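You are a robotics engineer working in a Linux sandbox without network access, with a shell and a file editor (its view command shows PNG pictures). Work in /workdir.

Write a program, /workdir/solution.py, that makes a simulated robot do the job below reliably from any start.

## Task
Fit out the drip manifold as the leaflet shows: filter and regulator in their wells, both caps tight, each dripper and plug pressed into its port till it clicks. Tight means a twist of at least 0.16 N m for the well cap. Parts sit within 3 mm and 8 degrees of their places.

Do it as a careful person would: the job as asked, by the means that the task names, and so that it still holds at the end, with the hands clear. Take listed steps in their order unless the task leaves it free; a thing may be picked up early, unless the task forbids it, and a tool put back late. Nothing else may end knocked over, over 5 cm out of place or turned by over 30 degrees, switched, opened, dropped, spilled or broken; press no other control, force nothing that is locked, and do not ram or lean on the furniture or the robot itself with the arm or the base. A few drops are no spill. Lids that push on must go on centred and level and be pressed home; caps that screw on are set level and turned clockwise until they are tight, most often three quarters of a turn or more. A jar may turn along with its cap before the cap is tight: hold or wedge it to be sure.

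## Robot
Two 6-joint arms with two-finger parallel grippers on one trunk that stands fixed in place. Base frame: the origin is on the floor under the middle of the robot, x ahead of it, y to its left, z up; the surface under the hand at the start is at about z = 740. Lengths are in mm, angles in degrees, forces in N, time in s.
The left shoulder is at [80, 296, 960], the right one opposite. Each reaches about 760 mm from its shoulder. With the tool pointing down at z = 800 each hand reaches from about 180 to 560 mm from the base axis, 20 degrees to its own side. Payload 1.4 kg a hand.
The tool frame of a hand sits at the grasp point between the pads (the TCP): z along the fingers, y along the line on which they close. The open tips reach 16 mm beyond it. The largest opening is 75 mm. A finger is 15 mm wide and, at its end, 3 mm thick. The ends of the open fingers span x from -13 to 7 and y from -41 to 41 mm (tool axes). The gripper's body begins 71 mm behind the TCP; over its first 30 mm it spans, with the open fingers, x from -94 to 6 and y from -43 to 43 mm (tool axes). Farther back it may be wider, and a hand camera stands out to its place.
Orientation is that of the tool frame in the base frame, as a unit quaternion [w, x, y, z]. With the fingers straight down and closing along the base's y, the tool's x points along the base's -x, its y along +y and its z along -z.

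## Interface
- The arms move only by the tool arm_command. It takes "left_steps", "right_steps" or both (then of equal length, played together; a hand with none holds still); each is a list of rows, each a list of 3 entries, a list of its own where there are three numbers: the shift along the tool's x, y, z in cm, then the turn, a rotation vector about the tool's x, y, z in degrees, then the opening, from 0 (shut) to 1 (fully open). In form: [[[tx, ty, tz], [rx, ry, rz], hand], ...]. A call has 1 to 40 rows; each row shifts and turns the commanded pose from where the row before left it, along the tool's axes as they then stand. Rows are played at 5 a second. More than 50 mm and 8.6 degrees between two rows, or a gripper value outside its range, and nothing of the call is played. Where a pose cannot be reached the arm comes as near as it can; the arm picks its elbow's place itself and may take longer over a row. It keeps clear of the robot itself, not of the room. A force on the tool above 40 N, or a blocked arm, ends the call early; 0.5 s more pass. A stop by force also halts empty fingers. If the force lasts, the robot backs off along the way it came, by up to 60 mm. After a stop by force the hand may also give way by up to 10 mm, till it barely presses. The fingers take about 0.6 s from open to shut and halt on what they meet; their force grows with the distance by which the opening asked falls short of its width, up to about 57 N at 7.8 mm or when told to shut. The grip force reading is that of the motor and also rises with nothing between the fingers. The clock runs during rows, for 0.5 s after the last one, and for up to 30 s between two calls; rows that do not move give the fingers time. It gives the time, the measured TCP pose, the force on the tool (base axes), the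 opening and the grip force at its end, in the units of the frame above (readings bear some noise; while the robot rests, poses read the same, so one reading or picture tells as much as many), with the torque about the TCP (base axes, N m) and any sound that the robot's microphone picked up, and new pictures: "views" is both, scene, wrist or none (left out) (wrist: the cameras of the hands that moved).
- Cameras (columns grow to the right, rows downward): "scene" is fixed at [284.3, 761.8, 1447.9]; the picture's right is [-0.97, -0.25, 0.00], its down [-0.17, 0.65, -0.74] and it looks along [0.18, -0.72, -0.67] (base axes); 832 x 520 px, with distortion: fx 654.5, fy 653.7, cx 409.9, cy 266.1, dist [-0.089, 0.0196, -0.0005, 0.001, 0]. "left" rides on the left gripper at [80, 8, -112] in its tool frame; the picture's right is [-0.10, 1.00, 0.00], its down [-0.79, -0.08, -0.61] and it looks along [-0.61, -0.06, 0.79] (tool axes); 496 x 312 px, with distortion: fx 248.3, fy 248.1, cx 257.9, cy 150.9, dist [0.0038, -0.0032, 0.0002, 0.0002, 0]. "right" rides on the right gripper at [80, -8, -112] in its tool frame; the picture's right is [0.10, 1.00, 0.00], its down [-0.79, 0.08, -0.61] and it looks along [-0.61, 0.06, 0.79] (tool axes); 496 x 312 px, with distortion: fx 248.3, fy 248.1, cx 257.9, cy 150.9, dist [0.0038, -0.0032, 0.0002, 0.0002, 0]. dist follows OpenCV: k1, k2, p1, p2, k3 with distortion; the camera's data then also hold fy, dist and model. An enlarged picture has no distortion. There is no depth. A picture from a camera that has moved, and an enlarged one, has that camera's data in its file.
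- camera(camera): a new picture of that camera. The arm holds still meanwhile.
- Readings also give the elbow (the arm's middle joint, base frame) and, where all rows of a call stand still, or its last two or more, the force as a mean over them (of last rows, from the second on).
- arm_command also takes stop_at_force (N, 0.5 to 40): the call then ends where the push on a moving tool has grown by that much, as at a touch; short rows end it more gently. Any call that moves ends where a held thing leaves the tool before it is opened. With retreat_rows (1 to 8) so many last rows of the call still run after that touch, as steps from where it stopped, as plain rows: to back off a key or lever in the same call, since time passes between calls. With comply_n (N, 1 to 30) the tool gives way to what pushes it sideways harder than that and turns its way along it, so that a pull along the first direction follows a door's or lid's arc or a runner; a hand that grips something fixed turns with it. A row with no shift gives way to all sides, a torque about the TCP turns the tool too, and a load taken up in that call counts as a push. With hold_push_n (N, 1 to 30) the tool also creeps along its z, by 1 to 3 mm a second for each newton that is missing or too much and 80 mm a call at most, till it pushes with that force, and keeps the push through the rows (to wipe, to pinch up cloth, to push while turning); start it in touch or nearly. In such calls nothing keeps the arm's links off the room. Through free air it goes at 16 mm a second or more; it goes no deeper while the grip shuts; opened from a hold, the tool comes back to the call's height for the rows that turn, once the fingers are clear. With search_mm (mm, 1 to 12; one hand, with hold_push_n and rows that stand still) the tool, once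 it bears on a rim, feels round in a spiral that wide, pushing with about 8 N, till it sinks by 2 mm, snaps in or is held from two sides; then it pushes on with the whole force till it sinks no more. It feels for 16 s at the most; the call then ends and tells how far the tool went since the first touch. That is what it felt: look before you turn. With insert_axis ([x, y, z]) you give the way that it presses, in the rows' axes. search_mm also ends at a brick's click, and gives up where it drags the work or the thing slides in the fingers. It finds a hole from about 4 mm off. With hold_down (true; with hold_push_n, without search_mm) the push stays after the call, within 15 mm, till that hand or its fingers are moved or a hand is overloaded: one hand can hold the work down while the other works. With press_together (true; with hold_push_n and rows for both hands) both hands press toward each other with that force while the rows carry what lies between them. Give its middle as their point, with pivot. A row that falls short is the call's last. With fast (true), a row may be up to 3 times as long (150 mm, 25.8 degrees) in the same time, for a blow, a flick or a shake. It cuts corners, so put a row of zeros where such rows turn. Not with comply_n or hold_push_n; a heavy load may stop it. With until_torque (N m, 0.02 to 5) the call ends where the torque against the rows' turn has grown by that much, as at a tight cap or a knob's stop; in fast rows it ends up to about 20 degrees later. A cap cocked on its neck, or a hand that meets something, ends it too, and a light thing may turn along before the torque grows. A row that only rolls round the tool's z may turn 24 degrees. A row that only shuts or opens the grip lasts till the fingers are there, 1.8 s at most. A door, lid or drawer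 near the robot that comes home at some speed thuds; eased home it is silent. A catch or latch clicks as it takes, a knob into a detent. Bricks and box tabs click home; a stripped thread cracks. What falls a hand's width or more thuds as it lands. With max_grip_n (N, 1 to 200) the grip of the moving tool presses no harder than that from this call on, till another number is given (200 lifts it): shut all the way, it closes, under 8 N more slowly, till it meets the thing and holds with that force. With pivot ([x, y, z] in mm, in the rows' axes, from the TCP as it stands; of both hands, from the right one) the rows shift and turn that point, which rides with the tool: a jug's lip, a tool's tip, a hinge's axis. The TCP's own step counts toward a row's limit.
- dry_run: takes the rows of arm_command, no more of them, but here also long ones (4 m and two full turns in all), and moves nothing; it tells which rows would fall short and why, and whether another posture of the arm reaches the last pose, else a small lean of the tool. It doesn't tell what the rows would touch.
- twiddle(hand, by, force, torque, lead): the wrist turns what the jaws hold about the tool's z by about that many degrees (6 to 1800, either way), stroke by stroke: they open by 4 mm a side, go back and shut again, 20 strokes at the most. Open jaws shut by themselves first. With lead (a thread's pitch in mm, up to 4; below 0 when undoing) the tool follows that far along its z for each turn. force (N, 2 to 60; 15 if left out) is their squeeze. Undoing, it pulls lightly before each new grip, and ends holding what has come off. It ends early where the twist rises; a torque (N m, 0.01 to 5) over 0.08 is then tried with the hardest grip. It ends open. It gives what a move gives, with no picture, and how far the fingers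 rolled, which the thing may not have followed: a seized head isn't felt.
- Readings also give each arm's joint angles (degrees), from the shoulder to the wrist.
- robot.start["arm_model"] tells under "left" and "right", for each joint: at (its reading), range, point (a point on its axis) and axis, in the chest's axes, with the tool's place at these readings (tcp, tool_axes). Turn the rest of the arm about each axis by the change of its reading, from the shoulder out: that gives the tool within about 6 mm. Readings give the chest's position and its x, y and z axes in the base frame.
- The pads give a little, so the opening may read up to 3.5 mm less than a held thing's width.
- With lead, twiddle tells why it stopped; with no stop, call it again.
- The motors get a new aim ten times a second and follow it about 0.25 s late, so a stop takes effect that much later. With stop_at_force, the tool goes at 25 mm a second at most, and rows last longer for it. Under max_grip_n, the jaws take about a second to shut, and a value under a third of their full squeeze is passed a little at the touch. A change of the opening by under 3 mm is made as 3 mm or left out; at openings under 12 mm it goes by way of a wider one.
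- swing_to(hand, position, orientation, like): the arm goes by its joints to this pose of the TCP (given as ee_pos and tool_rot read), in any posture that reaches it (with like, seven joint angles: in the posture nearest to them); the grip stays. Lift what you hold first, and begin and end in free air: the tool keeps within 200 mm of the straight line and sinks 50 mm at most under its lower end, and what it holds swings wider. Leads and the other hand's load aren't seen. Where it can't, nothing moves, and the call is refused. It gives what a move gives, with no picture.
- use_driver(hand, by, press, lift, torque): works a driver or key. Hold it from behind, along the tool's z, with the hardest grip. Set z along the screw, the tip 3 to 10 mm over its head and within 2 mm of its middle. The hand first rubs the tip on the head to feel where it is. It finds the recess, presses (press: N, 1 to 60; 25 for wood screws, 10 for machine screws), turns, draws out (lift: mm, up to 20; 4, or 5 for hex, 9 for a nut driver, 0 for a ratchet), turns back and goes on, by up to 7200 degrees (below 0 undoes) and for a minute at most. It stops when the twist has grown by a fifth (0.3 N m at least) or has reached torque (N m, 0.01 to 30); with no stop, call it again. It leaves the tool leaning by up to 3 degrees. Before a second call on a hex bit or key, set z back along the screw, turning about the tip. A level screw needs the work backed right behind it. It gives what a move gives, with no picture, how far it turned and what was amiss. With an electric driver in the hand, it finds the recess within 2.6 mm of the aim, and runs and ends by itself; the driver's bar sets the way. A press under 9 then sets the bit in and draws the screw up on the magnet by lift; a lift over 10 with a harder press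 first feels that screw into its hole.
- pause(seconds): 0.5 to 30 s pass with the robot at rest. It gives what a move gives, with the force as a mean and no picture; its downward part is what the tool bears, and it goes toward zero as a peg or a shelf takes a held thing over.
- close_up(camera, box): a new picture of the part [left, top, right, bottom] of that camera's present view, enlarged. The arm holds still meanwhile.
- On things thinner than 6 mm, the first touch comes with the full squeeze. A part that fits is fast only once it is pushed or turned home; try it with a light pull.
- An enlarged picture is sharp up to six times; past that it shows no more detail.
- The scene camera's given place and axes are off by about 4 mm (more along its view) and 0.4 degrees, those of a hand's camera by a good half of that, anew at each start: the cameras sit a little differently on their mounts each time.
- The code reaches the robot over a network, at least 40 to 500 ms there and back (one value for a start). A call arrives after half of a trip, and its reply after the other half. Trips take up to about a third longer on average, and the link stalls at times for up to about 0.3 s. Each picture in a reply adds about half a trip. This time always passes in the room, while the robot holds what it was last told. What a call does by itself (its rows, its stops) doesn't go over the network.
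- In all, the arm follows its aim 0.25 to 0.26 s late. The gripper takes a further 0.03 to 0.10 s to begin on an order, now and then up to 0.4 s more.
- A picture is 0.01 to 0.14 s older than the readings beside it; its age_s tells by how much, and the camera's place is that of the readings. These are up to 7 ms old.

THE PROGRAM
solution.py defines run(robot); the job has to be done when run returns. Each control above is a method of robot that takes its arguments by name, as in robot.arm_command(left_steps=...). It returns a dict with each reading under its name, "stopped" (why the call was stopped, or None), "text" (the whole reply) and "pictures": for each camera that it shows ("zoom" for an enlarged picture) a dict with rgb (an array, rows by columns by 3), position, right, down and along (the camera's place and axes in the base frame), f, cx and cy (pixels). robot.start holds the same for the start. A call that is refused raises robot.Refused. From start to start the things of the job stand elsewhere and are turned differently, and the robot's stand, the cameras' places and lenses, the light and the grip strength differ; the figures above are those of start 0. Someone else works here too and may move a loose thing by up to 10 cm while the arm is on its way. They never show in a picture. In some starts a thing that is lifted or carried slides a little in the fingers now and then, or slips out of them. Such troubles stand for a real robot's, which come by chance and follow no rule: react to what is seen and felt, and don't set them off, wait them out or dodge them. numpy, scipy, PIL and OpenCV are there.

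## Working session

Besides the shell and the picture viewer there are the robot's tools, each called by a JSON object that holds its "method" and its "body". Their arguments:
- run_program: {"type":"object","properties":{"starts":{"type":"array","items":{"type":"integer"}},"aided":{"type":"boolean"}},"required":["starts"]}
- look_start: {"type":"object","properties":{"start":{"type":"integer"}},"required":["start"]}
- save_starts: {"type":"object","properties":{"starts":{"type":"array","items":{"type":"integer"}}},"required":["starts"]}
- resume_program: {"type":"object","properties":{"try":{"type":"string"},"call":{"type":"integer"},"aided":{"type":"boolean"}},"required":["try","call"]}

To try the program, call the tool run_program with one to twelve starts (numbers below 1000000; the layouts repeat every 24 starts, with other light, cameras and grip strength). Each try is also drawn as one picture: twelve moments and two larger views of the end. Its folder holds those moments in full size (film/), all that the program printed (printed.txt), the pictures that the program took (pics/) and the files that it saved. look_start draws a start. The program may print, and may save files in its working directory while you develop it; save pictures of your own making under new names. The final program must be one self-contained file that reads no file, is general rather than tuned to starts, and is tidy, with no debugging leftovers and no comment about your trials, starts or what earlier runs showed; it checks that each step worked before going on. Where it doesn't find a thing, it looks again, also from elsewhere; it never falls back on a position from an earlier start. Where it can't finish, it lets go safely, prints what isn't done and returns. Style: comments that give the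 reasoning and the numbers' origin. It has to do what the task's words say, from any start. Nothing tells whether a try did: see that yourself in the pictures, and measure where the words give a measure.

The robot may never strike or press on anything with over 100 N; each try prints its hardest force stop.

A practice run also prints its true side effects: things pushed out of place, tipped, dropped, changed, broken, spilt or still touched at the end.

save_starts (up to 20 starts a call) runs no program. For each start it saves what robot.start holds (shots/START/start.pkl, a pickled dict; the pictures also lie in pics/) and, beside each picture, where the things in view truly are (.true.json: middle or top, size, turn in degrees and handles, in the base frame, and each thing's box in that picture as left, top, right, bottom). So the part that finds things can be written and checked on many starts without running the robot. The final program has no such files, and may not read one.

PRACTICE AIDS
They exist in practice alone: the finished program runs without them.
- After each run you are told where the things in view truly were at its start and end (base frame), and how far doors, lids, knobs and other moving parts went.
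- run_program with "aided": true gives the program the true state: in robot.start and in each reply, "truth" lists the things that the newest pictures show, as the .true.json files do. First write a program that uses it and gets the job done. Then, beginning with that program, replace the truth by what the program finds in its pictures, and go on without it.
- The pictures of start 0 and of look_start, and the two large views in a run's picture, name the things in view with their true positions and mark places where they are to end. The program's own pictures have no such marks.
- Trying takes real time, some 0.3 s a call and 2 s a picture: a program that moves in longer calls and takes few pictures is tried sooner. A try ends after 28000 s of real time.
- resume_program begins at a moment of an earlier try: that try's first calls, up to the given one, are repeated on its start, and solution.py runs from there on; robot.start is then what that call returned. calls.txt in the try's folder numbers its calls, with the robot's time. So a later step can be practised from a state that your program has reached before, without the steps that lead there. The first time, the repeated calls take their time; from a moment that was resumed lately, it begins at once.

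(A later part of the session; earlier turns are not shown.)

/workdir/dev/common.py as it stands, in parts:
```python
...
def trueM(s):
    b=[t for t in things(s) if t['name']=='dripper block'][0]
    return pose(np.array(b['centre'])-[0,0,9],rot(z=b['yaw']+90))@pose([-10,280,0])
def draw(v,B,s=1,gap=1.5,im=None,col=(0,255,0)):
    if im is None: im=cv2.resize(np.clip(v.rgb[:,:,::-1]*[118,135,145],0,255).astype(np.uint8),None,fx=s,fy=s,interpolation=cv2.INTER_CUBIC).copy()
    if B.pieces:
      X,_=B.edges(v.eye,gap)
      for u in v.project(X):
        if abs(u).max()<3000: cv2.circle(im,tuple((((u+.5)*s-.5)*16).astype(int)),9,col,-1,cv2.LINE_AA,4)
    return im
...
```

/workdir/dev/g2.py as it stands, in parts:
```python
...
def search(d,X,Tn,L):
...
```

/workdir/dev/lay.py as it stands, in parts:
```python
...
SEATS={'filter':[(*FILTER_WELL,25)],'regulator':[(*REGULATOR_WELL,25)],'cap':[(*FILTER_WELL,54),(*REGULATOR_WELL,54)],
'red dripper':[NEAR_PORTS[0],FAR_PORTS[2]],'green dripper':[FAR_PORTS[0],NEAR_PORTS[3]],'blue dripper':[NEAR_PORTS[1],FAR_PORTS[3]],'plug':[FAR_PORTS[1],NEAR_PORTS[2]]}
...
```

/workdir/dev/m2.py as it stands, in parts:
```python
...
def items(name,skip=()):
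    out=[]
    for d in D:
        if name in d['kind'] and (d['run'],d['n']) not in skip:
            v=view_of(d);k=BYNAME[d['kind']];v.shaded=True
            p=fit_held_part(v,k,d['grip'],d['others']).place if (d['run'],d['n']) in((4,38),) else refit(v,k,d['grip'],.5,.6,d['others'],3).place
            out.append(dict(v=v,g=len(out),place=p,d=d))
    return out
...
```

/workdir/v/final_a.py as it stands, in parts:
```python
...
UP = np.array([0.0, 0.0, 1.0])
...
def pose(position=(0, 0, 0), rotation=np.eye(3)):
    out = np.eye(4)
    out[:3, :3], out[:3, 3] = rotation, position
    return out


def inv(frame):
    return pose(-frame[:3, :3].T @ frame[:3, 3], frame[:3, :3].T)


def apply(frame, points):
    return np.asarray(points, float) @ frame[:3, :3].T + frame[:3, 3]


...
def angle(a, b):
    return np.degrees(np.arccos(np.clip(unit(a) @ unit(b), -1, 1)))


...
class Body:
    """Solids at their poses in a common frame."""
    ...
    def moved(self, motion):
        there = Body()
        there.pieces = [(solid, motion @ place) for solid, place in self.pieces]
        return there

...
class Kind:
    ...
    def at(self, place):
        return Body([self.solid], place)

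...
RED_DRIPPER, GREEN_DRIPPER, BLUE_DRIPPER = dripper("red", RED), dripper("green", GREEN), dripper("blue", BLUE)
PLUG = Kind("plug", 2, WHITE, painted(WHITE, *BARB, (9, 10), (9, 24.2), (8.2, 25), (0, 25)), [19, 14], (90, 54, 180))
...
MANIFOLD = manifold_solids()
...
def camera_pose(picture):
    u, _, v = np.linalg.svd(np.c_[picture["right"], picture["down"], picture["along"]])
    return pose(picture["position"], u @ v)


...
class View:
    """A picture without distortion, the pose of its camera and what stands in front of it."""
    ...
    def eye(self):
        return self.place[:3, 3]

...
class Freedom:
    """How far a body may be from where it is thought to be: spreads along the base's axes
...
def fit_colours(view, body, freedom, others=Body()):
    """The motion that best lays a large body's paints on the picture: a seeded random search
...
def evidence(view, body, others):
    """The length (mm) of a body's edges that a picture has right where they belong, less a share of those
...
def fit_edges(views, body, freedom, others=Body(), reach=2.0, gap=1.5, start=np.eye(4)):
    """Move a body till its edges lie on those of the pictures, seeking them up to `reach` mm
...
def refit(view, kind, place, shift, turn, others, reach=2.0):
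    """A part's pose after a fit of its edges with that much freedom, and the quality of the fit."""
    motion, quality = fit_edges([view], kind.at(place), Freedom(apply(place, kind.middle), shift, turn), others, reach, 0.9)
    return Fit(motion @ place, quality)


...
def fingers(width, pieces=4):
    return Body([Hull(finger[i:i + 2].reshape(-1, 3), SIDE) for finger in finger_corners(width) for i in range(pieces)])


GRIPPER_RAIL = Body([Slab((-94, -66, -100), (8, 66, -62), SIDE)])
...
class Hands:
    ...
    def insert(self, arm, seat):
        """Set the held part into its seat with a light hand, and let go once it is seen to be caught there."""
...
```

View /workdir/v/a.jpg

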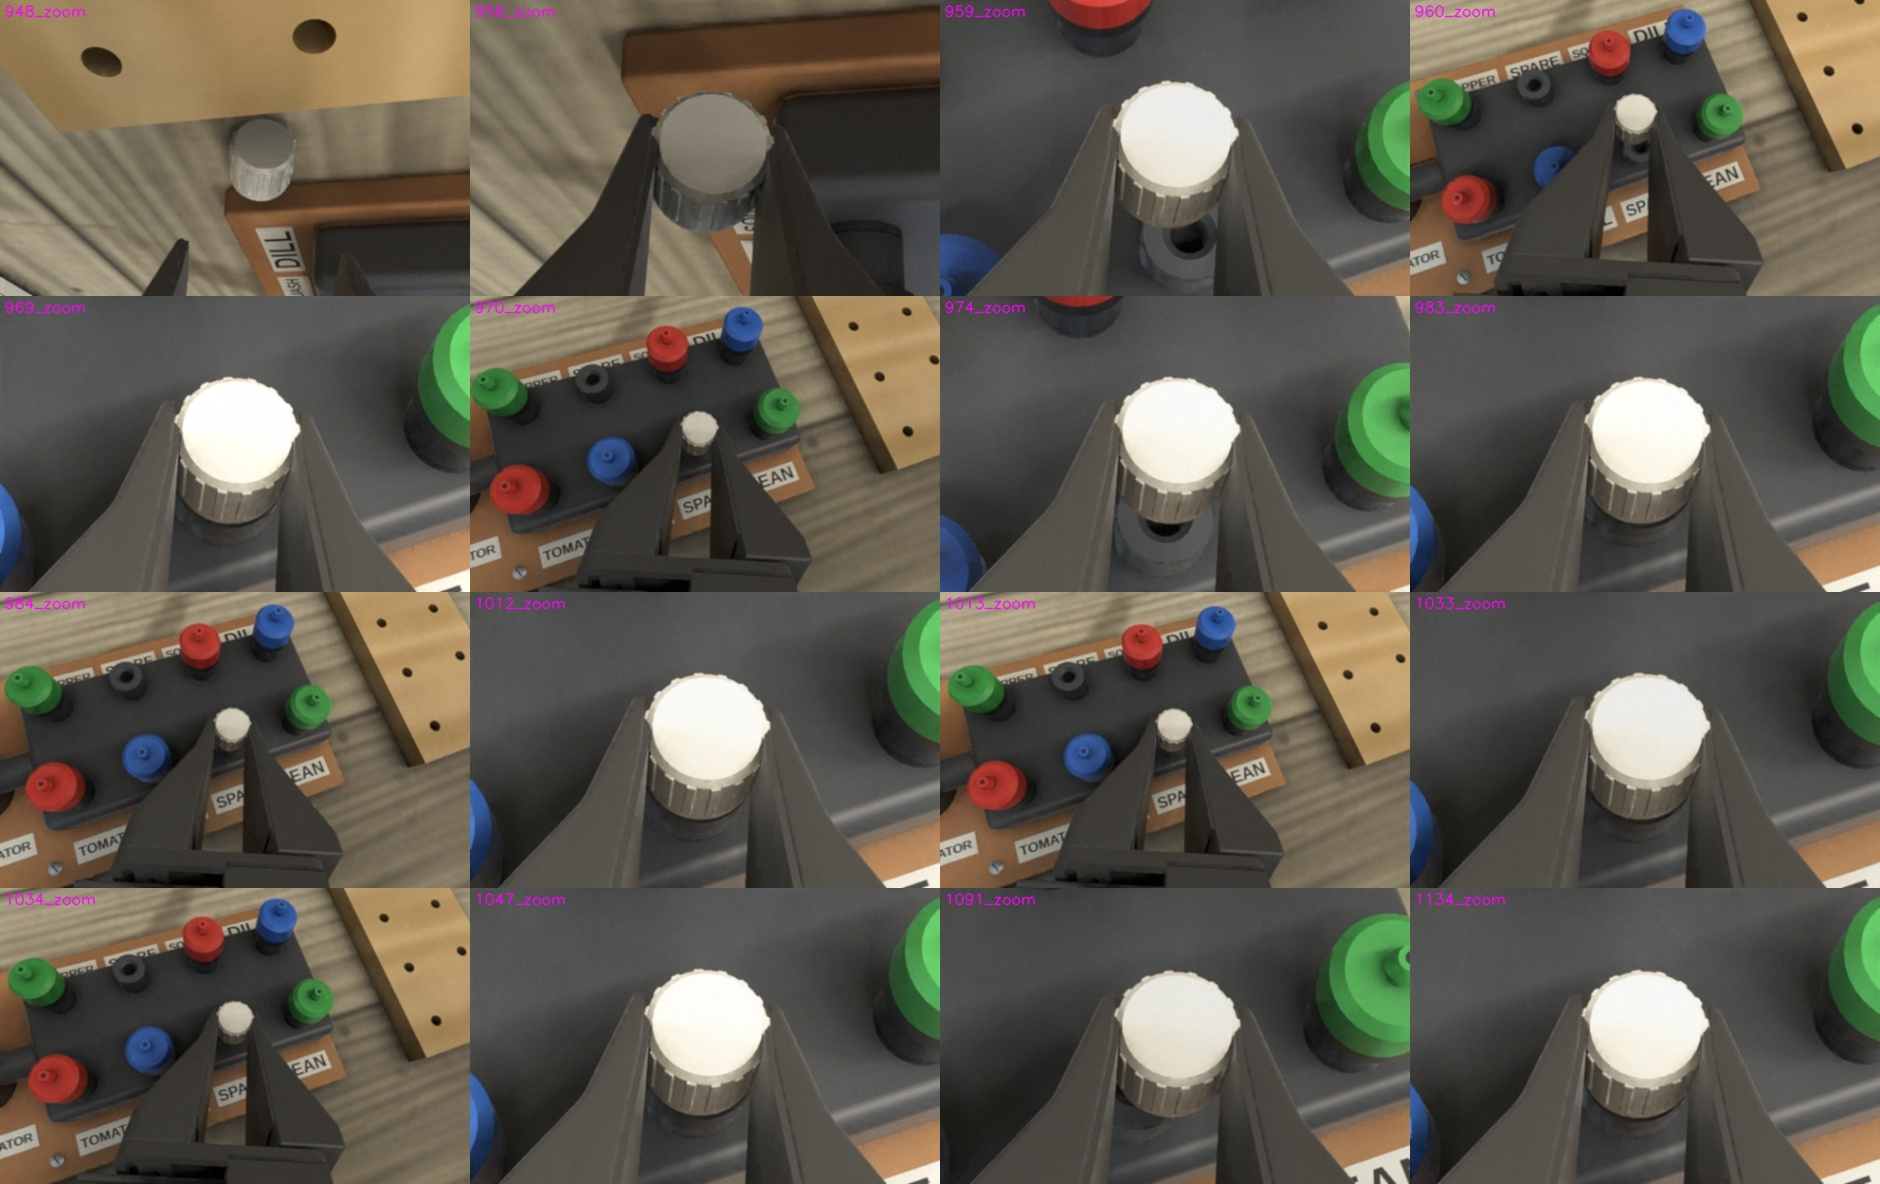

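```bash
cd /workdir && sed -n 45,200p src/40_vision.py; cat src/70_plan.py | sed -n 1,75p; cat dev/trace.py | head -80
```

```text
    def rays(self, pixels):
        return unit(np.c_[(pixels - self.centre) / self.f, np.ones(len(pixels))]) @ self.place[:3, :3].T

    def scale(self, point):
        """Pixels to the millimetre at a point."""
        return self.f / np.maximum(apply(inv(self.place), point)[..., 2], 1.0)

    def shows(self, points, margin=3):
        pixels = self.project(points)
        inside = ((pixels > margin) & (pixels < self.size - 1 - margin)).all(1)
        return inside & ~self.cover.hides(np.zeros(3), apply(inv(self.place), points))

    def grid(self, stride):
        u, v = np.meshgrid(np.arange(0, self.size[0], stride), np.arange(0, self.size[1], stride))
        return np.c_[u.ravel(), v.ravel()], u.shape

    def sample(self, image, pixels):
        return cv2.remap(image, pixels.astype(np.float32), None, cv2.INTER_LINEAR,
                         borderMode=cv2.BORDER_REPLICATE)


class Freedom:
    """How far a body may be from where it is thought to be: spreads along the base's axes
    and about them through a pivot. A fit's unknowns are multiples of these."""

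    def __init__(self, pivot, shift, turn):
        self.pivot, self.spread = np.array(pivot), np.r_[np.ones(3) * shift, np.ones(3) * turn]

    def motion(self, amounts):
        step = amounts * self.spread
        return pose(step[:3]) @ about(self.pivot, rot(*step[3:]))


def fit_colours(view, body, freedom, others=Body()):
    """The motion that best lays a large body's paints on the picture: a seeded random search
    that narrows round its best draws."""
    pixels, shape = view.grid(view.size[0] // 120)
    rays = view.rays(pixels)
    depth, paint = body.hit(view.eye, rays)
    on = np.isfinite(depth)
    # A band of bench round the outline keeps the body from shrinking into a patch of its colour.
    near = cv2.erode(np.where(on, depth, 1e6).reshape(shape).astype(np.float32), np.ones((5, 5))).ravel()
    depth, paint = np.where(on, depth, near), np.where(on, paint, BENCH)
    covered = np.isfinite(view.cover.hit(np.zeros(3), rays @ view.place[:3, :3])[0])
    use = np.flatnonzero((depth < 1e5) & ~covered & (others.hit(view.eye, rays)[0] > depth))
    if len(use) < 30:
        return np.eye(4)
    random = np.random.default_rng(0)
    use = random.permutation(use)[:700]
    points, paint = view.eye + depth[use, None] * rays[use], paint[use]
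    covered = cv2.resize(covered.reshape(shape).astype(np.uint8), tuple(view.size)) > 0
    gains = np.pad(np.where(covered[..., None], 0.5, view.chances), ((1, 1), (1, 1), (0, 0)), constant_values=0.5)
    mean, scatter = np.zeros(6), np.eye(6)
    for blur in np.geomspace(6, 1, 12):
        soft = cv2.blur(gains, (2 * int(blur) + 1,) * 2)
        draws = random.multivariate_normal(mean, scatter, 300)
        at = view.project(np.array([apply(freedom.motion(draw), points) for draw in draws]))
        at = np.clip(at + 1.5, 0, view.size + 1).astype(int)
        score = soft[at[..., 1], at[..., 0], paint].mean(1) - 0.002 * (draws ** 2).sum(1)
        best = draws[np.argsort(-score)[:30]]
        mean, scatter = best.mean(0), (best - mean).T @ (best - mean) / len(best)
    return freedom.motion(mean)


def edge_model(view, body, others, gap):
    """The body's edge points that the picture shows, their tangents, and the change of colour
    to be expected across each (zero where the same paint lies on both sides, NaN for any change)."""
    points, tangents = body.edges(view.eye, gap)
    shown = view.shows(points) & ~others.hides(view.eye, points)
    points, tangents = points[shown], tangents[shown]
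    pixels, normals = edge_normals(view, points, tangents)
    whole = body + others + view.cover.moved(view.place)
    ahead, behind = (np.maximum(whole.hit(view.eye, view.rays(pixels + side * normals))[1], BENCH)
                     for side in (1.5, -1.5))
    change = (PAINT_MEAN[ahead] - PAINT_MEAN[behind]) * EDGE_WEIGHTS
    change[view.shaded & ((ahead == WHITE) != (behind == WHITE))] = np.nan
    return points, tangents, change


# Shading changes brightness but not hue, so a step in hue counts for more.
EDGE_WEIGHTS = np.array([1.0, 7.0, 7.0], np.float32)


def edge_normals(view, points, tangents):
    pixels = view.project(points)
    along = unit(view.project(points + 0.05 * tangents) - pixels)
    return pixels, np.c_[-along[:, 1], along[:, 0]]


def find_edges(view, pixels, normals, change, reach):
    """How far along each normal the picture has the expected edge, and how clear it is (0 to 1)."""
    steps, rows = np.arange(-np.ceil(reach) - 2.5, np.ceil(reach) + 2.6, 0.5), np.arange(len(pixels))
    line, along = pixels[:, None] + steps[:, None] * normals[:, None], normals[:, None, ::-1] * [1, -1]
    rgb = np.mean([view.sample(view.rgb, line + aside * along) for aside in (-1.5, 0, 1.5)], axis=0)
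    features = colour_features(rgb) * EDGE_WEIGHTS
    seen = features[:, 6:] - features[:, :-6]
    known = norm(change)[:, None] > 0
    agree = (unit(seen) * unit(change)[:, None]).sum(-1)
    clear = np.where(known, norm(seen) * np.maximum(agree, 0) ** 2, 0.6 * norm(seen))
    clear = clear / (clear + np.maximum(0.12, 0.3 * np.nan_to_num(norm(change), nan=0.8))[:, None])
    # The edge itself lies where the plain colour changes fastest.
    slope = norm(rgb[:, 2:] - rgb[:, :-2])
    before, here, after = slope[:, 1:-3], slope[:, 2:-2], slope[:, 3:-1]
    steps = steps[3:-3]
    clear = clear * ((here >= before) & (here > after))
    best = (clear * np.exp(-0.7 * (steps / reach) ** 2)).argmax(1)
    bend = np.minimum((before - 2 * here + after)[rows, best], -1e-9)
    return steps[best] + np.clip(0.25 * (before - after)[rows, best] / bend, -0.3, 0.3), clear[rows, best]


def evidence(view, body, others):
    """The length (mm) of a body's edges that a picture has right where they belong, less a share of those
    that it lacks. Unlike the share of edges found, it doesn't favour a pose that shows few edges."""
    points, tangents, change = edge_model(view, body, others, 0.6)
    if len(points) < 5:
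        return 0.0
    pixels, normals = edge_normals(view, points, tangents)
    off, clear = find_edges(view, pixels, normals, change, 2.0)
    length = 0.6 * norm(view.project(points + tangents) - pixels) / view.scale(points)
    found = np.minimum(clear / 0.35, 1) * np.exp(-(off / 1.2) ** 2)
    return length @ (found - np.where(norm(change) < 0.3, 0.25, 0.4))


def fit_edges(views, body, freedom, others=Body(), reach=2.0, gap=1.5, start=np.eye(4)):
    """Move a body till its edges lie on those of the pictures, seeking them up to `reach` mm
    off. Gives the motion and the share of its edges between two paints that were found."""
    amounts = np.r_[apply(start, freedom.pivot) - freedom.pivot, rotvec(start)] / freedom.spread
    bodies, found, expected = body if isinstance(body, list) else [body] * len(views), 0, 0
    for step, share in enumerate((1, 1, 0.7, 0.5, 0.35, 0.25, 0.15, 0.15)):
        motion = freedom.motion(amounts)
        if step in (0, 3, 6):
            models = [edge_model(view, each.moved(motion), others, gap) for view, each in zip(views, bodies)]
            back = inv(motion)
        matrix, pull, found, expected = np.eye(6), -amounts, 0, 0
        for view, (points, tangents, change) in zip(views, models):
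            if len(points) < 5:
                continue
            points, tangents = apply(motion @ back, points), tangents @ (motion @ back)[:3, :3].T
            pixels, normals = edge_normals(view, points, tangents)
            scale = np.median(view.scale(points))
            span = max(2.0, share * reach * scale)
            off, clear = find_edges(view, pixels, normals, change, span)
            rest = apply(inv(motion), points)
            slopes = np.stack([((view.project(apply(freedom.motion(amounts + 1e-3 * e), rest)) - pixels)
                                * normals).sum(1) / 1e-3 for e in np.eye(6)], 1)
            weight = clear ** 2 / (1 + (off / (0.4 * span)) ** 2) ** 2
            matrix, pull = matrix + slopes.T @ (weight[:, None] * slopes), pull + slopes.T @ (weight * off)
            strong = ~(norm(change) < 0.3)
            found += (strong & (clear > 0.3) & (abs(off) < max(1.0, 0.35 * scale))).sum()
            expected += strong.sum()
        amounts = amounts + np.linalg.solve(matrix, pull)
    return freedom.motion(amounts), found / (expected + 10)
# --------------------------------------------------------------------------------------
# Planning. A part that lies on its side has to turn by a right angle on its way, so the hand
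# takes it leaning one way and sets it leaning the other. Each choice has a merit: 1 where
# there is room and reach to spare, 0 where there is none.
# --------------------------------------------------------------------------------------

Grip = namedtuple("Grip", "merit pose width lean skew")     # the pose is the part's, in the tool frame
Hold = namedtuple("Hold", "merit arm grip tool opening")    # a hand at a part that rests somewhere
Plan = namedtuple("Plan", "merit part take goal")
Stroke = namedtuple("Stroke", "merit part arm start end")
NO_HOLD, NO_PLAN = Hold(0.0, None, None, None, None), Plan(0.0, None, None, None)

PAD_POINTS = {(-1.5, 0, 6): 1.0, (0, 0, 8.5): 0.95, (2, 0, 10.5): 0.8}      # with their merits
SPINS = np.array([pose(rotation=rot(z=spin)) for spin in np.arange(0, 360, 7.5)])
RAKE_OPENING, RAKE_LENGTH = 3.0, 70.0


@lru_cache
def grips(kind):
    """Square across its axis, to fit it; or askew, by two of its rims, which only serves to shift it."""
    pinches = [(1.0, neck * UP, 2 * kind.radius, 0) for neck in kind.necks]
    outline = np.array([(0, side * r, z) for r, z in zip(kind.solid.r, kind.solid.z) for side in (1, -1)])
    for skew in (-75, -60, -45, -30, -15, 15, 30, 45, 60, 75):
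        turned = outline @ rot(x=skew).T
        ends = [turned[:, 1].argmin(), turned[:, 1].argmax()]
        _, width, stagger = np.ptp(turned[ends], axis=0)
        # Rims that lie far from opposite each other let the part twist out.
        if stagger < 13 and width < 50:
            pinches.append((0.6 * (1 - stagger / 25), outline[ends].mean(0), width, skew))
    return [Grip(merit * pad_merit, pose(pad, pointing(0, lean).T @ rot(x=skew)) @ pose(-middle), width, lean, skew)
            for merit, middle, width, skew in pinches for pad, pad_merit in PAD_POINTS.items() for lean in range(-180, 180, 5)]


def merit_of(amount, ample):
    """Rises steeply from none, and still a little beyond what is ample."""
    share = np.maximum(amount, 0) / ample
    return 0.9 * np.minimum(share, 1) + 0.1 * share / (share + 1)


def ranked(choices):
    return sorted((choice for choice in choices if choice.merit > 0), key=lambda choice: -choice.merit)


def best_hold(place, arm, part, where, choice, gaps=(22, 14, 8), least=0.0):
    """The best way for a hand to be at a part with one of some grips, its fingers open by one of the gaps.
    The part is round, so the hand may be anywhere round its axis."""
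    tools = (where @ SPINS @ np.linalg.inv([grip.pose for grip in choice])[:, None]).reshape(-1, 4, 4)
    merits, widths = np.repeat([(grip.merit, grip.width) for grip in choice], len(SPINS), axis=0).T
    # On a slanting line the fingers would push a part into the bench or lift it off it.
    merits *= (1 - 1.5 * tools[:, 2, 1] ** 2) * (tools[:, 2, 2] < -0.3)
    left = np.flatnonzero(merits > least)
    joints, spare = arm.solve(tools[left])
    # The straighter the elbow, the more a light touch reads as a hard one.
    merits[left] *= merit_of(spare + 3, 12) * merit_of(np.nan_to_num(joints[:, 2]) - 14, 40) * (spare >= 0)
    left, best, count = left[np.argsort(-merits[left])], NO_HOLD, 8
    # Working out the room takes time, so it is done for the most promising first, till none left can win.
    while len(left) and merits[left[0]] > least:
        batch, left, count = left[:count], left[count:], min(2 * count, 200)
        for gap in gaps:
            bonus = merit_of(gap, gaps[0]) ** 0.5
            hopeful, room = batch, np.full(len(batch), 12.0)
            for height in (0, HOVER / 2, HOVER, None):
                total = merits[hopeful] * bonus * merit_of(room, 6)
                hopeful, room, total = (each[total > least] for each in (hopeful, room, total))
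                if len(hopeful) and height is not None:
                    room = np.minimum(room, place.room(arm, raised(tools[hopeful], height), widths[hopeful] + gap, [part], 12))
            if len(hopeful):
                i, least = hopeful[total.argmax()], 1.02 * total.max()
                best = Hold(total.max(), arm, choice[i // len(SPINS)], tools[i], widths[i] + gap)
    return best


def hold_to_set(place, arm, part, goal, grip, least=0.0):
    """A part is let go a little above its goal, and by a small opening."""
    return best_hold(place, arm, part, raised(goal, 3), [grip._replace(merit=1)], (10,), least)
# ---- development trace of the job
def _wrap(cls,name,pre=None,post=None):
    f=getattr(cls,name)
    def g(s,*a,**k):
        st=pre(s,*a,**k) if pre else None
        try: r=f(s,*a,**k)
        except Setback as e:
            if not hasattr(e,'_l'): e._l=1;log('SETBACK in',name,':',e)
            raise
        if post: post(s,r,st,*a,**k)
        return r
    setattr(cls,name,g)
def _T(kind,near):
    T=[t for t in _TRUTH.get('t') or [] if t['name']==_KEY[kind.name]]
    if not T: return ''
    t=min(T,key=lambda t:norm(t['centre']-near));return 'TRUE %s y%.0f t%.0f'%(t['centre'],t['yaw'],t['tilt'])
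def _hd(h): T=h.tool;return '%.2f %s L%.0f sl%.0f g%s sk%s open%.0f q%s'%(h.merit,h.arm.side,np.degrees(np.arctan2(-T[2,0],-T[2,2])),np.degrees(np.arcsin(T[2,1])),h.grip.lean,h.grip.skew,h.opening,h.arm.solve(T)[0].round())
def _busy(kind): _TRUTH['busy']=_KEY[kind.name]
_wrap(Hands,'pick_up',lambda s,p,h:(_busy(p.kind),log('PICK',p.kind.name,p.middle.round(),_hd(h))),lambda s,r,st,p,h:log('  picked w %.1f/%.1f F %.0f'%(h.arm.width,h.grip.width,h.arm.reply[h.arm.side+'_gripper_force']),'vs plan',apply(h.arm.grip,p.kind.middle)-apply(h.grip.pose,p.kind.middle),'%.1f deg'%angle(h.arm.grip[:3,2],h.grip.pose[:3,2])))
_wrap(Hands,'set_down',lambda s,a,g=None:log('SET DOWN',None if g is None else g[:3,3].round()))
_SEAT=[None]
def _ins(s,a,seat): _SEAT[0]=seat;log('INSERT',seat.kind.name,seat.mouth[:2].round(),_hd(s.hold_for(a,seat.rest)) if s.hold_for(a,seat.rest).merit else 'NO HOLD');_TRIES[0]=0
_TRIES=[0]
def _ins2(s,r,st,a,seat): _SEAT[0]=None;log('  inserted tries',_TRIES[0],'fast',seat.fast,_T(seat.kind,seat.mouth))
_wrap(Hands,'insert',_ins,_ins2)
def _fol(a,r,st,path,push=0,**k):
    if push and push!=3 or push and _SEAT[0]:
        e=''
        if _SEAT[0] and push<10: e=inv(pose(_SEAT[0].rest[:3,3]))@a.tool@a.grip;e='%s -> %s tilt %.1f %s'%(st.round(1),e[:3,3].round(1),angle(e[:3,2],UP),_T(_SEAT[0].kind,_SEAT[0].mouth));_TRIES[0]+=push==1.5 and len(path)>1
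        log('  push',push,e or (apply(a.tool,[5,0,16])-_PS[0].home[:3,3]-UP*(55 if _PS[0].in_well else 25)).round(1),a.reply[a.side+'_force'])
    elif push: _TW.append(a.reply[a.side+'_moment'][2])
_TW=[]
_wrap(Arm,'follow',lambda a,*x,**k:(a.tool@a.grip-_SEAT[0].rest)[:3,3] if _SEAT[0] and a.grip is not None else np.zeros(3),_fol)
def _set(a,r,st,goal,within,point=(0,0,0)):
    if _CALLS[0]-st>5: log('  settle n',_CALLS[0]-st,within,apply(goal,point)-apply(a.tool,point),rotvec(goal@inv(a.tool)),'lags',a.lags.round(1).tolist())
_wrap(Arm,'settle',lambda *a,**k:_CALLS[0],_set)
_wrap(Hands,'press',lambda s,seat:(_SEAT.__setitem__(0,None),_PS.__setitem__(0,seat),log('PRESS',seat.kind.name)))
_PS=[None]
_wrap(Hands,'screw',lambda s,seat:(_SEAT.__setitem__(0,None),_TW.clear(),log('SCREW stroke',3*len(s.plan_stroke(seat)[1]))),lambda s,r,st,seat:log('  twists n',len(_TW),'median %.2f'%np.median(_TW),_TW[-12:]))
_wrap(Hands,'recover',lambda s:_SEAT.__setitem__(0,None))
def _drift(a):
    d=(forward(a.side,a.read+a.lags.mean(0))[6]-forward(a.side,a.read)[6])[:3,3]
    if norm(d)>7: log('  drift',a.side,d.round())
_wrap(Arm,'reset_aim',_drift)
_LV=[None]
_wrap(Arm,'look',None,lambda a,r,st,*x:_LV.__setitem__(0,r))
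def _truepose(s,kind,near):
    T=[t for t in _TRUTH.get('t') or [] if t['name']==_KEY[kind.name]]
    if not T or _W[0] is None: return None
    t=min(T,key=lambda t:norm(t['centre']-near));return apply(_W[0],t['centre']),t['tilt']
_W=[None]
def _ch(s,r,g,a):
    k=a.held.kind;keep('hand',_LV[0],kind=k.name,grip=g,others=s.place.things().moved(inv(a.tool)));P=a.tool@a.grip;m=apply(P,k.middle);t=_truepose(s,k,m)
    log('  inhand',r,'q %.2f'%_QH[0],'moved',(apply(a.grip,k.middle)-apply(g,k.middle)).round(1),'%.1f deg'%angle(a.grip[:3,2],g[:3,2]),'w %.1f'%a.width,'' if t is None else 'ERR %s %.0f'%((m-t[0]).round(1),angle(P[:3,2],UP)-t[1]),shot(_LV[0],k.at(a.grip),'hand'))
_wrap(Eyes,'check_hold',lambda s,a:a.grip,_ch)
_fh=fit_held_part;_QH=[0];_EV=[];_ev=evidence;_rf=refit;_RF=[None]
def fit_held_part(*a):
    r=_fh(*a);_QH[0]=r.quality;return r
def refit(*a):
    _RF[0]=_rf(*a);return _RF[0]
def evidence(*a):
    e=_ev(*a);_EV.append((e,_RF[0]));return e
def _me(s,r,st,a,seat,**k):
    if not _EV: return log('  sits: no sighting')
    ev,f=max(_EV,key=lambda x:x[0]);e=inv(seat.home)@f.place;keep('seat',_LV[0],kind=seat.kind.name,home=seat.home,others=s.place.things([seat.part]))
    log('  sits',r,seat.kind.name,'q %.2f e %.0f'%(f.quality,ev),e[:3,3].round(1),'tilt %.1f'%angle(e[:3,2],UP),_T(seat.kind,seat.mouth),shot(_LV[0],seat.kind.at(f.place),'seat'))
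_wrap(Eyes,'sits_right',lambda *a,**k:_EV.clear(),_me)
for _n in ('inspect','fetch','fill'): _wrap(Job,_n)
_wrap(Eyes,'seek',lambda s,k:s.missing() and log('SEEK',[k.name for k in s.missing()]))
_wrap(Hands,'rake',lambda s,r:(_busy(r.part.kind),log('RAKE',r.part.kind.name,r.part.middle.round(),'%.2f'%r.merit,r.arm.side,r.arm.solve(r.start)[0].round(),'lean %.0f'%angle(r.start[:3,2],-UP),(r.end-r.start)[:2,3].round())))
def _gb(s,r,st):
    s=s.eyes
    log('BEARINGS missing',[k.name for k in s.missing()],'M',s.place.manifold[:2,3],'%.1f'%heading(s.place.manifold[:,0]))
    for a in s.place.arms: log('  arm',a.side,apply(a.base,shoulder(a.side))-shoulder(a.side),a.shift.round(),a.offsets.round(1))
    b=_TRUTH.get('seen',{}).get('dripper block')
    if b: _W[0]=s.place.manifold@inv(pose((*b[0][:2],740),rot(z=b[0][3]+90))@pose([-10,280,0]))
_wrap(Job,'get_bearings',None,_gb)
_DOWN=[None]
_wrap(Hands,'set_down',lambda s,a,g=None:_DOWN.__setitem__(0,a.held))
_wrap(Eyes,'look_again',lambda *a:_DOWN.__setitem__(0,None))
```

```bash
cd /workdir && export OMP_NUM_THREADS=1 OPENBLAS_NUM_THREADS=1 && cat > /tmp/p120.py <<'EOF'
import sys; sys.path.insert(0,'/workdir/dev')
from lay import *
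from PIL import Image
P='runs/032_start120/pics/'
def load(n,bc=None):
    d=json.load(open(P+f'{n}_zoom.json')); d['rgb']=np.array(Image.open(P+f'{n}_zoom.png').convert('RGB')); return d
d=load(970); bc=np.median(d['rgb'][380:500,650:800].reshape(-1,3),axis=0); print(bc)
M=trueM(0)
mount=pose((80,-8,-112),np.c_[[0.10,1,0],[-.79,.08,-.61],[-.61,.06,.79]]); u,_,vv=np.linalg.svd(mount[:3,:3]); mount[:3,:3]=u@vv
others=Body()
for k in (RED_DRIPPER,GREEN_DRIPPER,BLUE_DRIPPER):
    for s in SEATS[k.name]: others+=k.at(M@pose((*s,40.1)))
ims=[]
for a,b in ((969,970),(983,984),(1012,1013),(1033,1034),(1134,1135)):
    d=load(b); v=View(d,camera_pose(d),bc,(fingers(18)+GRIPPER_RAIL).moved(inv(mount)))
    B=Body(MANIFOLD,M)+others; F=Freedom(apply(M,(-26,-108,50)),12,3.5)
    st=fit_colours(v,B,F); mo,q=fit_edges([v],B,F,Body(),3,2.0,st); v.place=inv(mo)@v.place
    # manifold alone, as the program does it
    mo2,q2=max((fit_edges([v],Body(MANIFOLD,M),Freedom(apply(M,(-26,-108,49.4)),2.5,2.5/6),others,r,2.5) for r in (3,7)),key=lambda f:f[1])
    d2=load(a); w=View(d2,v.place,bc,v.cover); w.shaded=True
    fs=[refit(w,PLUG,M@pose((-26,-108,h)),(1,1,2),3,others) for h in (40,42,44,46,48)]
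    print(a,'q %.2f'%q,'alone %.2f'%q2,(apply(mo2,F.pivot)-F.pivot).round(1),'eye',v.eye.round(1),'view angle %.0f'%angle(v.eye-F.pivot,UP))
    for f in fs: print('   ',apply(inv(M),f.place[:3,3]).round(1),'tilt %.1f q %.2f e %.1f'%(angle(f.place[:3,2],UP),f.quality,evidence(w,PLUG.at(f.place),others)),'tool',apply(mount@inv(w.place)@f.place,PLUG.middle).round(1))
    f=max(fs,key=lambda f:evidence(w,PLUG.at(f.place),others))
    ims+=[cv2.resize(draw(v,B),(620,390)),cv2.resize(draw(w,PLUG.at(f.place),gap=.8),(620,390))]
cv2.imwrite('v/a.jpg',np.vstack([np.hstack(ims[i:i+2]) for i in (0,2)]))
EOF
rm -f v/a.jpg; python /tmp/p120.py
```

```text
[nan nan nan]
969 q 0.00 alone 0.00 [0. 0. 0.] eye [nan nan nan] view angle nan
    [ -26. -108.   40.] tilt 0.0 q 0.00 e 0.0 tool [nan nan nan]
    [ -26. -108.   42.] tilt 0.0 q 0.00 e 0.0 tool [nan nan nan]
    [ -26. -108.   44.] tilt 0.0 q 0.00 e 0.0 tool [nan nan nan]
    [ -26. -108.   46.] tilt 0.0 q 0.00 e 0.0 tool [nan nan nan]
    [ -26. -108.   48.] tilt 0.0 q 0.00 e 0.0 tool [nan nan nan]
983 q 0.00 alone 0.00 [0. 0. 0.] eye [nan nan nan] view angle nan
    [ -26. -108.   40.] tilt 0.0 q 0.00 e 0.0 tool [nan nan nan]
    [ -26. -108.   42.] tilt 0.0 q 0.00 e 0.0 tool [nan nan nan]
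    [ -26. -108.   44.] tilt 0.0 q 0.00 e 0.0 tool [nan nan nan]
    [ -26. -108.   46.] tilt 0.0 q 0.00 e 0.0 tool [nan nan nan]
    [ -26. -108.   48.] tilt 0.0 q 0.00 e 0.0 tool [nan nan nan]
1012 q 0.00 alone 0.00 [0. 0. 0.] eye [nan nan nan] view angle nan
    [ -26. -108.   40.] tilt 0.0 q 0.00 e 0.0 tool [nan nan nan]
    [ -26. -108.   42.] tilt 0.0 q 0.00 e 0.0 tool [nan nan nan]
    [ -26. -108.   44.] tilt 0.0 q 0.00 e 0.0 tool [nan nan nan]
    [ -26. -108.   46.] tilt 0.0 q 0.00 e 0.0 tool [nan nan nan]
    [ -26. -108.   48.] tilt 0.0 q 0.00 e 0.0 tool [nan nan nan]
1033 q 0.00 alone 0.00 [0. 0. 0.] eye [nan nan nan] view angle nan
    [ -26. -108.   40.] tilt 0.0 q 0.00 e 0.0 tool [nan nan nan]
    [ -26. -108.   42.] tilt 0.0 q 0.00 e 0.0 tool [nan nan nan]
    [ -26. -108.   44.] tilt 0.0 q 0.00 e 0.0 tool [nan nan nan]
    [ -26. -108.   46.] tilt 0.0 q 0.00 e 0.0 tool [nan nan nan]
    [ -26. -108.   48.] tilt 0.0 q 0.00 e 0.0 tool [nan nan nan]
1134 q 0.00 alone 0.00 [0. 0. 0.] eye [nan nan nan] view angle nan
    [ -26. -108.   40.] tilt 0.0 q 0.00 e 0.0 tool [nan nan nan]
    [ -26. -108.   42.] tilt 0.0 q 0.00 e 0.0 tool [nan nan nan]
    [ -26. -108.   44.] tilt 0.0 q 0.00 e 0.0 tool [nan nan nan]
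    [ -26. -108.   46.] tilt 0.0 q 0.00 e 0.0 tool [nan nan nan]
    [ -26. -108.   48.] tilt 0.0 q 0.00 e 0.0 tool [nan nan nan]
numpy/_core/fromnumeric.py:3860: RuntimeWarning: Mean of empty slice.
  return _methods._mean(a, axis=axis, dtype=dtype,
numpy/_core/_methods.py:136: RuntimeWarning: invalid value encountered in divide
  ret = um.true_divide(
/workdir/dev/common.py:14: RuntimeWarning: invalid value encountered in cast
  if im is None: im=cv2.resize(np.clip(v.rgb[:,:,::-1]*[118,135,145],0,255).astype(np.uint8),None,fx=s,fy=s,interpolation=cv2.INTER_CUBIC).copy()
```

View /workdir/v/a.jpg

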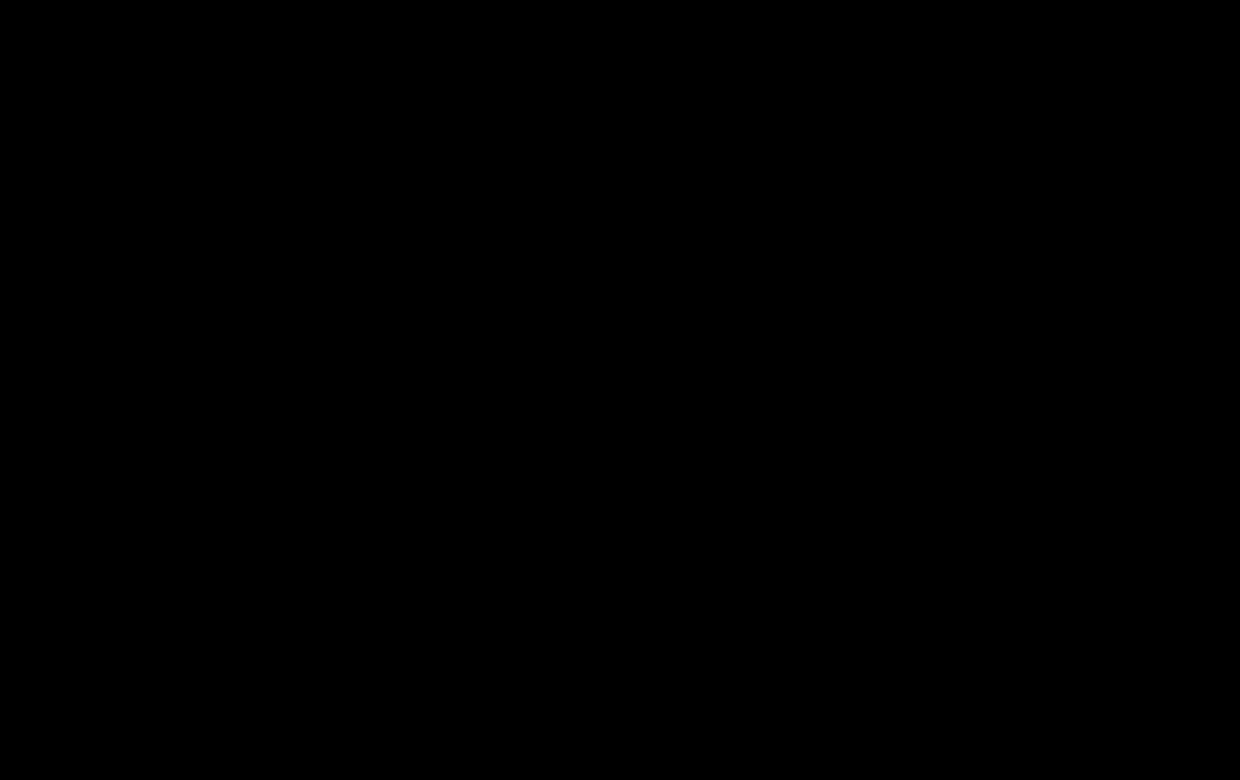

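```bash
cd /workdir && export OMP_NUM_THREADS=1 OPENBLAS_NUM_THREADS=1 && sed -i 's/\[380:500,650:800\]/[200:280,440:490]/' /tmp/p120.py; rm -f v/a.jpg; python /tmp/p120.py
```

```text
[113. 103.  85.]
969 q 0.78 alone 0.72 [-0.1 -0.   0.2] eye [413.7  15.4 935.2] view angle 18
    [ -26.9 -108.    44.6] tilt 1.9 q 0.70 e 18.7 tool [ 1.9 -0.3 10.6]
    [ -27.1 -107.8   44.2] tilt 3.2 q 0.74 e 23.6 tool [ 1.6 -0.3 11. ]
    [ -27.2 -107.5   44.5] tilt 3.6 q 0.72 e 16.6 tool [ 1.8 -0.3 10.8]
    [ -27.3 -107.5   44.3] tilt 4.3 q 0.68 e 21.4 tool [ 1.6 -0.2 10.9]
    [ -27.4 -107.4   44.4] tilt 4.5 q 0.67 e 22.3 tool [ 1.7 -0.3 10.8]
983 q 0.77 alone 0.72 [-0.1 -0.   0.2] eye [415.5  17.2 935.4] view angle 18
    [ -26.6 -107.7   43.3] tilt 2.5 q 0.70 e 21.6 tool [ 1.1 -0.2 11.7]
    [ -26.8 -107.4   44.1] tilt 2.9 q 0.67 e 12.5 tool [ 1.6 -0.3 11.1]
    [ -26.9 -107.2   44.1] tilt 4.0 q 0.68 e 18.8 tool [ 1.6 -0.3 11.1]
    [ -27.  -107.2   43.9] tilt 4.6 q 0.67 e 20.6 tool [ 1.5 -0.3 11.2]
    [ -27.1 -107.2   44.1] tilt 4.8 q 0.63 e 21.7 tool [ 1.6 -0.3 11. ]
1012 q 0.78 alone 0.76 [-0.1  0.   0.2] eye [414.1  17.2 934.9] view angle 18
    [ -27.  -108.    43.2] tilt 2.9 q 0.74 e 23.7 tool [ 1.2 -0.2 11.7]
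    [ -27.2 -107.7   43.7] tilt 3.4 q 0.73 e 16.8 tool [ 1.5 -0.3 11.2]
    [ -27.4 -107.6   43.7] tilt 4.1 q 0.72 e 22.7 tool [ 1.4 -0.3 11.3]
    [ -27.4 -107.5   43.8] tilt 4.2 q 0.66 e 23.4 tool [ 1.5 -0.3 11.2]
    [ -27.5 -107.5   44.1] tilt 4.2 q 0.64 e 22.2 tool [ 1.7 -0.3 10.9]
1033 q 0.77 alone 0.72 [-0.1 -0.1  0.2] eye [415.6  17.5 935.4] view angle 18
    [ -26.6 -107.8   43.5] tilt 2.3 q 0.76 e 24.1 tool [ 1.2 -0.2 11.6]
    [ -26.9 -107.5   44.6] tilt 2.8 q 0.72 e 11.9 tool [ 1.9 -0.3 10.7]
    [ -27.  -107.3   44.2] tilt 3.7 q 0.68 e 21.0 tool [ 1.6 -0.3 11.1]
    [ -27.1 -107.4   44.1] tilt 4.4 q 0.67 e 20.4 tool [ 1.5 -0.3 11.1]
    [ -27.2 -107.3   44.2] tilt 4.5 q 0.64 e 20.8 tool [ 1.6 -0.3 11. ]
1134 q 0.78 alone 0.73 [-0.1 -0.1  0.3] eye [416.7  15.2 936.1] view angle 17
    [ -27. -108.   44.] tilt 3.0 q 0.72 e 19.7 tool [ 1.6 -0.2 11.1]
    [ -27.1 -107.7   44.2] tilt 3.5 q 0.70 e 21.5 tool [ 1.7 -0.3 11. ]
    [ -27.2 -107.5   44.3] tilt 4.2 q 0.67 e 18.6 tool [ 1.7 -0.3 11. ]
    [ -27.3 -107.5   44.3] tilt 4.6 q 0.60 e 22.1 tool [ 1.7 -0.3 11. ]
    [ -27.4 -107.3   44.4] tilt 4.8 q 0.59 e 21.7 tool [ 1.8 -0.3 10.9]
```

View /workdir/v/a.jpg

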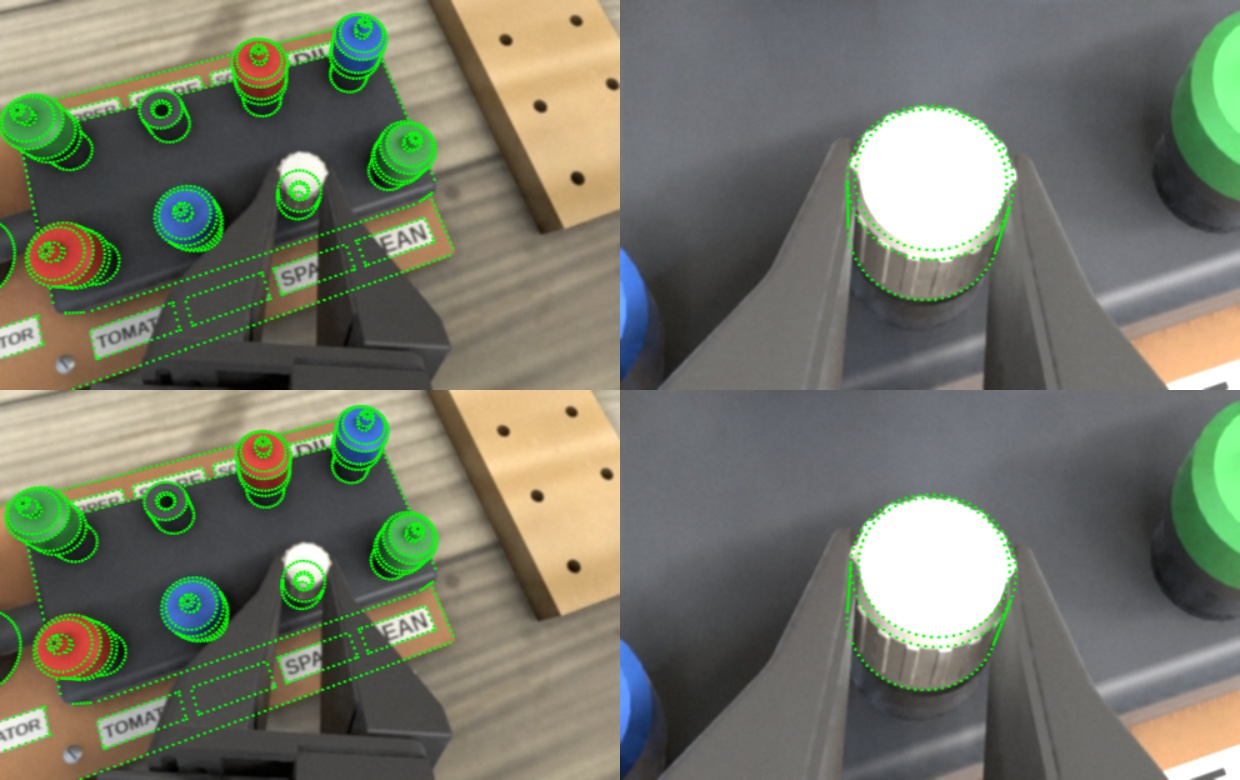

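```bash
cd /workdir && grep -A14 "INSERT plug" runs/031_start96/log.txt | cut -c1-190 | head -24; python - <<'EOF'
import glob,re,numpy as np,collections
E=collections.defaultdict(list);F=collections.defaultdict(list);T=collections.defaultdict(list)
for f in sorted(glob.glob('runs/0[23][0-9]_start*/log.txt')):
    if int(f[5:8])<26: continue
    kind=None;errs=[]
    for l in open(f):
        m=re.search(r'PICK (\w+)',l)
        if m: kind=m[1] if m[1] in('plug','cap','filter','regulator') else 'dripper';errs=[]
        m=re.search(r'inhand.*ERR \[([^\]]*)\]',l)
        if m: errs.append([float(x) for x in m[1].split()])
        m=re.search(r'inserted tries (\d+)',l)
        if m and len(errs)>1: E[kind].append(errs[-1][2]);F[kind].append(errs[1][2]);T[kind].append(int(m[1]))
for k in E: print(k,len(E[k]),'last z err pct',np.percentile(E[k],[0,5,25,50,75,95,100]).round(1),'hover',np.percentile(F[k],[0,5,50,95,100]).round(1),sorted(collections.Counter(T[k]).items()))
EOF
```

```text
1683.9 #904 INSERT plug [444.  -5.] 0.74 right L-50 sl-1 gNone skNone open27 q[  55.   50.   96.   19.  -48. -109.]
1692.7 #907   inhand True q 0.74 moved [ 0.   0.1 -0.1] 0.3 deg w 16.2 ERR [-0.1 -0.9 -2.2] -1 o142
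1692.7 #908 sight True q 0.75 [1.02 0.5  0.22] [-0.05 -0.13 -0.06] o143
1698.5 #911   push 1.5 [ 0.8  0.8 10.4] -> [ 0.1 -0.7  4.5] tilt 0.6 TRUE [453.0, -9.0, 800.0] y158 t1 [0.4, -1.6, 3.7]
1699.7 #912   push 3 [ 0.1 -0.7  4.5] -> [-0.2 -0.1 -2.3] tilt 0.3 TRUE [454.0, -8.0, 794.0] y158 t1 [-0.6, -5.3, 4.0]
1700.7 #913   push 1.5 [-0.2 -0.1 -2.3] -> [ 0.5  0.1 -1.8] tilt 0.5 TRUE [454.0, -8.0, 794.0] y158 t1 [-0.4, -1.6, 2.4]
1700.7 #914   inhand True q 0.75 moved [ 0.  0. -0.] 0.1 deg w 16.2 ERR [ 0.5  0.  -1.9] -1 o144
1700.7 #915 sight True q 0.79 [-0.5  -0.73 -0.46] [ 0.02  0.18 -0.04] o145
1707.5 #919   inserted tries 1 fast False TRUE [454.0, -8.0, 794.0] y163 t0
1707.5 #919 PRESS plug
1713.7 #921 sight True q 0.78 [ 0.03 -0.69 -0.31] [-0.13 -0.04 -0.06] o146
1713.7 #921   sits True plug q 0.69 e 54 [-0.2 -0.5  2.5] tilt 0.6 TRUE [454.0, -8.0, 794.0] y163 t0 o147
1725.8 #929   push 2 [ 3.   1.1 -0.2] [-3.5, -2.7, 2.7]
1727.1 #930   push 6 [ 3.3  1.6 -0.7] [5.0, 3.4, 4.5]
1728.1 #931   push 10 [ 2.6  1.7 -1.6] [5.5, 4.5, 8.3]
--
1876.6 #1000 INSERT plug [496.  39.] 0.89 left L55 sl-0 gNone skNone open28 q[-36.  38. 112. -21.  23. -18.]
1884.6 #1003   inhand True q 0.85 moved [ 0.1  0.  -0.2] 0.2 deg w 16.5 ERR [-0.3  0.9 -1. ] -1 o159
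1884.6 #1004 sight True q 0.56 [ 0.88 -0.93  0.76] [-0.16 -0.4  -0.  ] o160
1893.7 #1010   push 1.5 [ 1.2 -1.  12. ] -> [-0.4  0.1  5.3] tilt 0.6 TRUE [505.0, 36.0, 800.0] y138 t1 [1.3, -0.4, 3.8]
1899.0 #1014   push 1.5 [ 0.7  0.  12.2] -> [-0.1  1.6  6.4] tilt 1.4 TRUE [506.0, 37.0, 801.0] y138 t1 [-3.9, 0.6, 3.6]
1912.2 #1025   settle n 10 0.8 [-1.29 -0.56  0.54] [-2.8   1.01  0.96] lags [[-0.4, -1.7, -0.9, -0.9, -0.4, -1.1], [0.3, 1.3, 1.0, 0.4, 1.1, 0.8]]
1913.8 #1026   push 1.5 [ 4.1 -0.4 10.6] -> [3.3 0.6 7.5] tilt 3.3 TRUE [510.0, 36.0, 803.0] y138 t3 [-4.5, 3.3, 5.2]
1918.1 #1029   push 1.5 [-1.2 -0.1 11. ] -> [-3.  1.  8.] tilt 0.5 TRUE [503.0, 37.0, 802.0] y138 t0 [-3.0, 0.4, 6.0]
filter 49 last z err pct [-5.1 -2.5 -1.8 -0.9 -0.1  0.6  0.9] hover [-1.3 -0.9  0.   1.   1.7] [(1, 44), (2, 5)]
regulator 45 last z err pct [-1.9 -1.2 -1.  -0.6 -0.3  0.   0.3] hover [-1.3 -1.2 -0.1  0.8  1.2] [(1, 44), (2, 1)]
cap 91 last z err pct [-3.  -2.4 -1.6 -1.1 -0.7 -0.1  0. ] hover [-2.1 -1.4 -0.3  0.6  1.4] [(1, 86), (2, 3), (3, 1), (4, 1)]
dripper 241 last z err pct [-3.  -2.  -1.4 -1.  -0.6 -0.2  0.6] hover [-2.3 -1.2  0.1  1.4  2.2] [(1, 159), (2, 37), (3, 27), (4, 2), (5, 11), (6, 1), (7, 3), (11, 1)]
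plug 73 last z err pct [-3.1 -2.  -1.4 -0.8 -0.4 -0.1  0.2] hover [-2.3 -1.5 -0.4  0.5  0.9] [(1, 40), (2, 9), (3, 20), (5, 2), (6, 1), (10, 1)]
```

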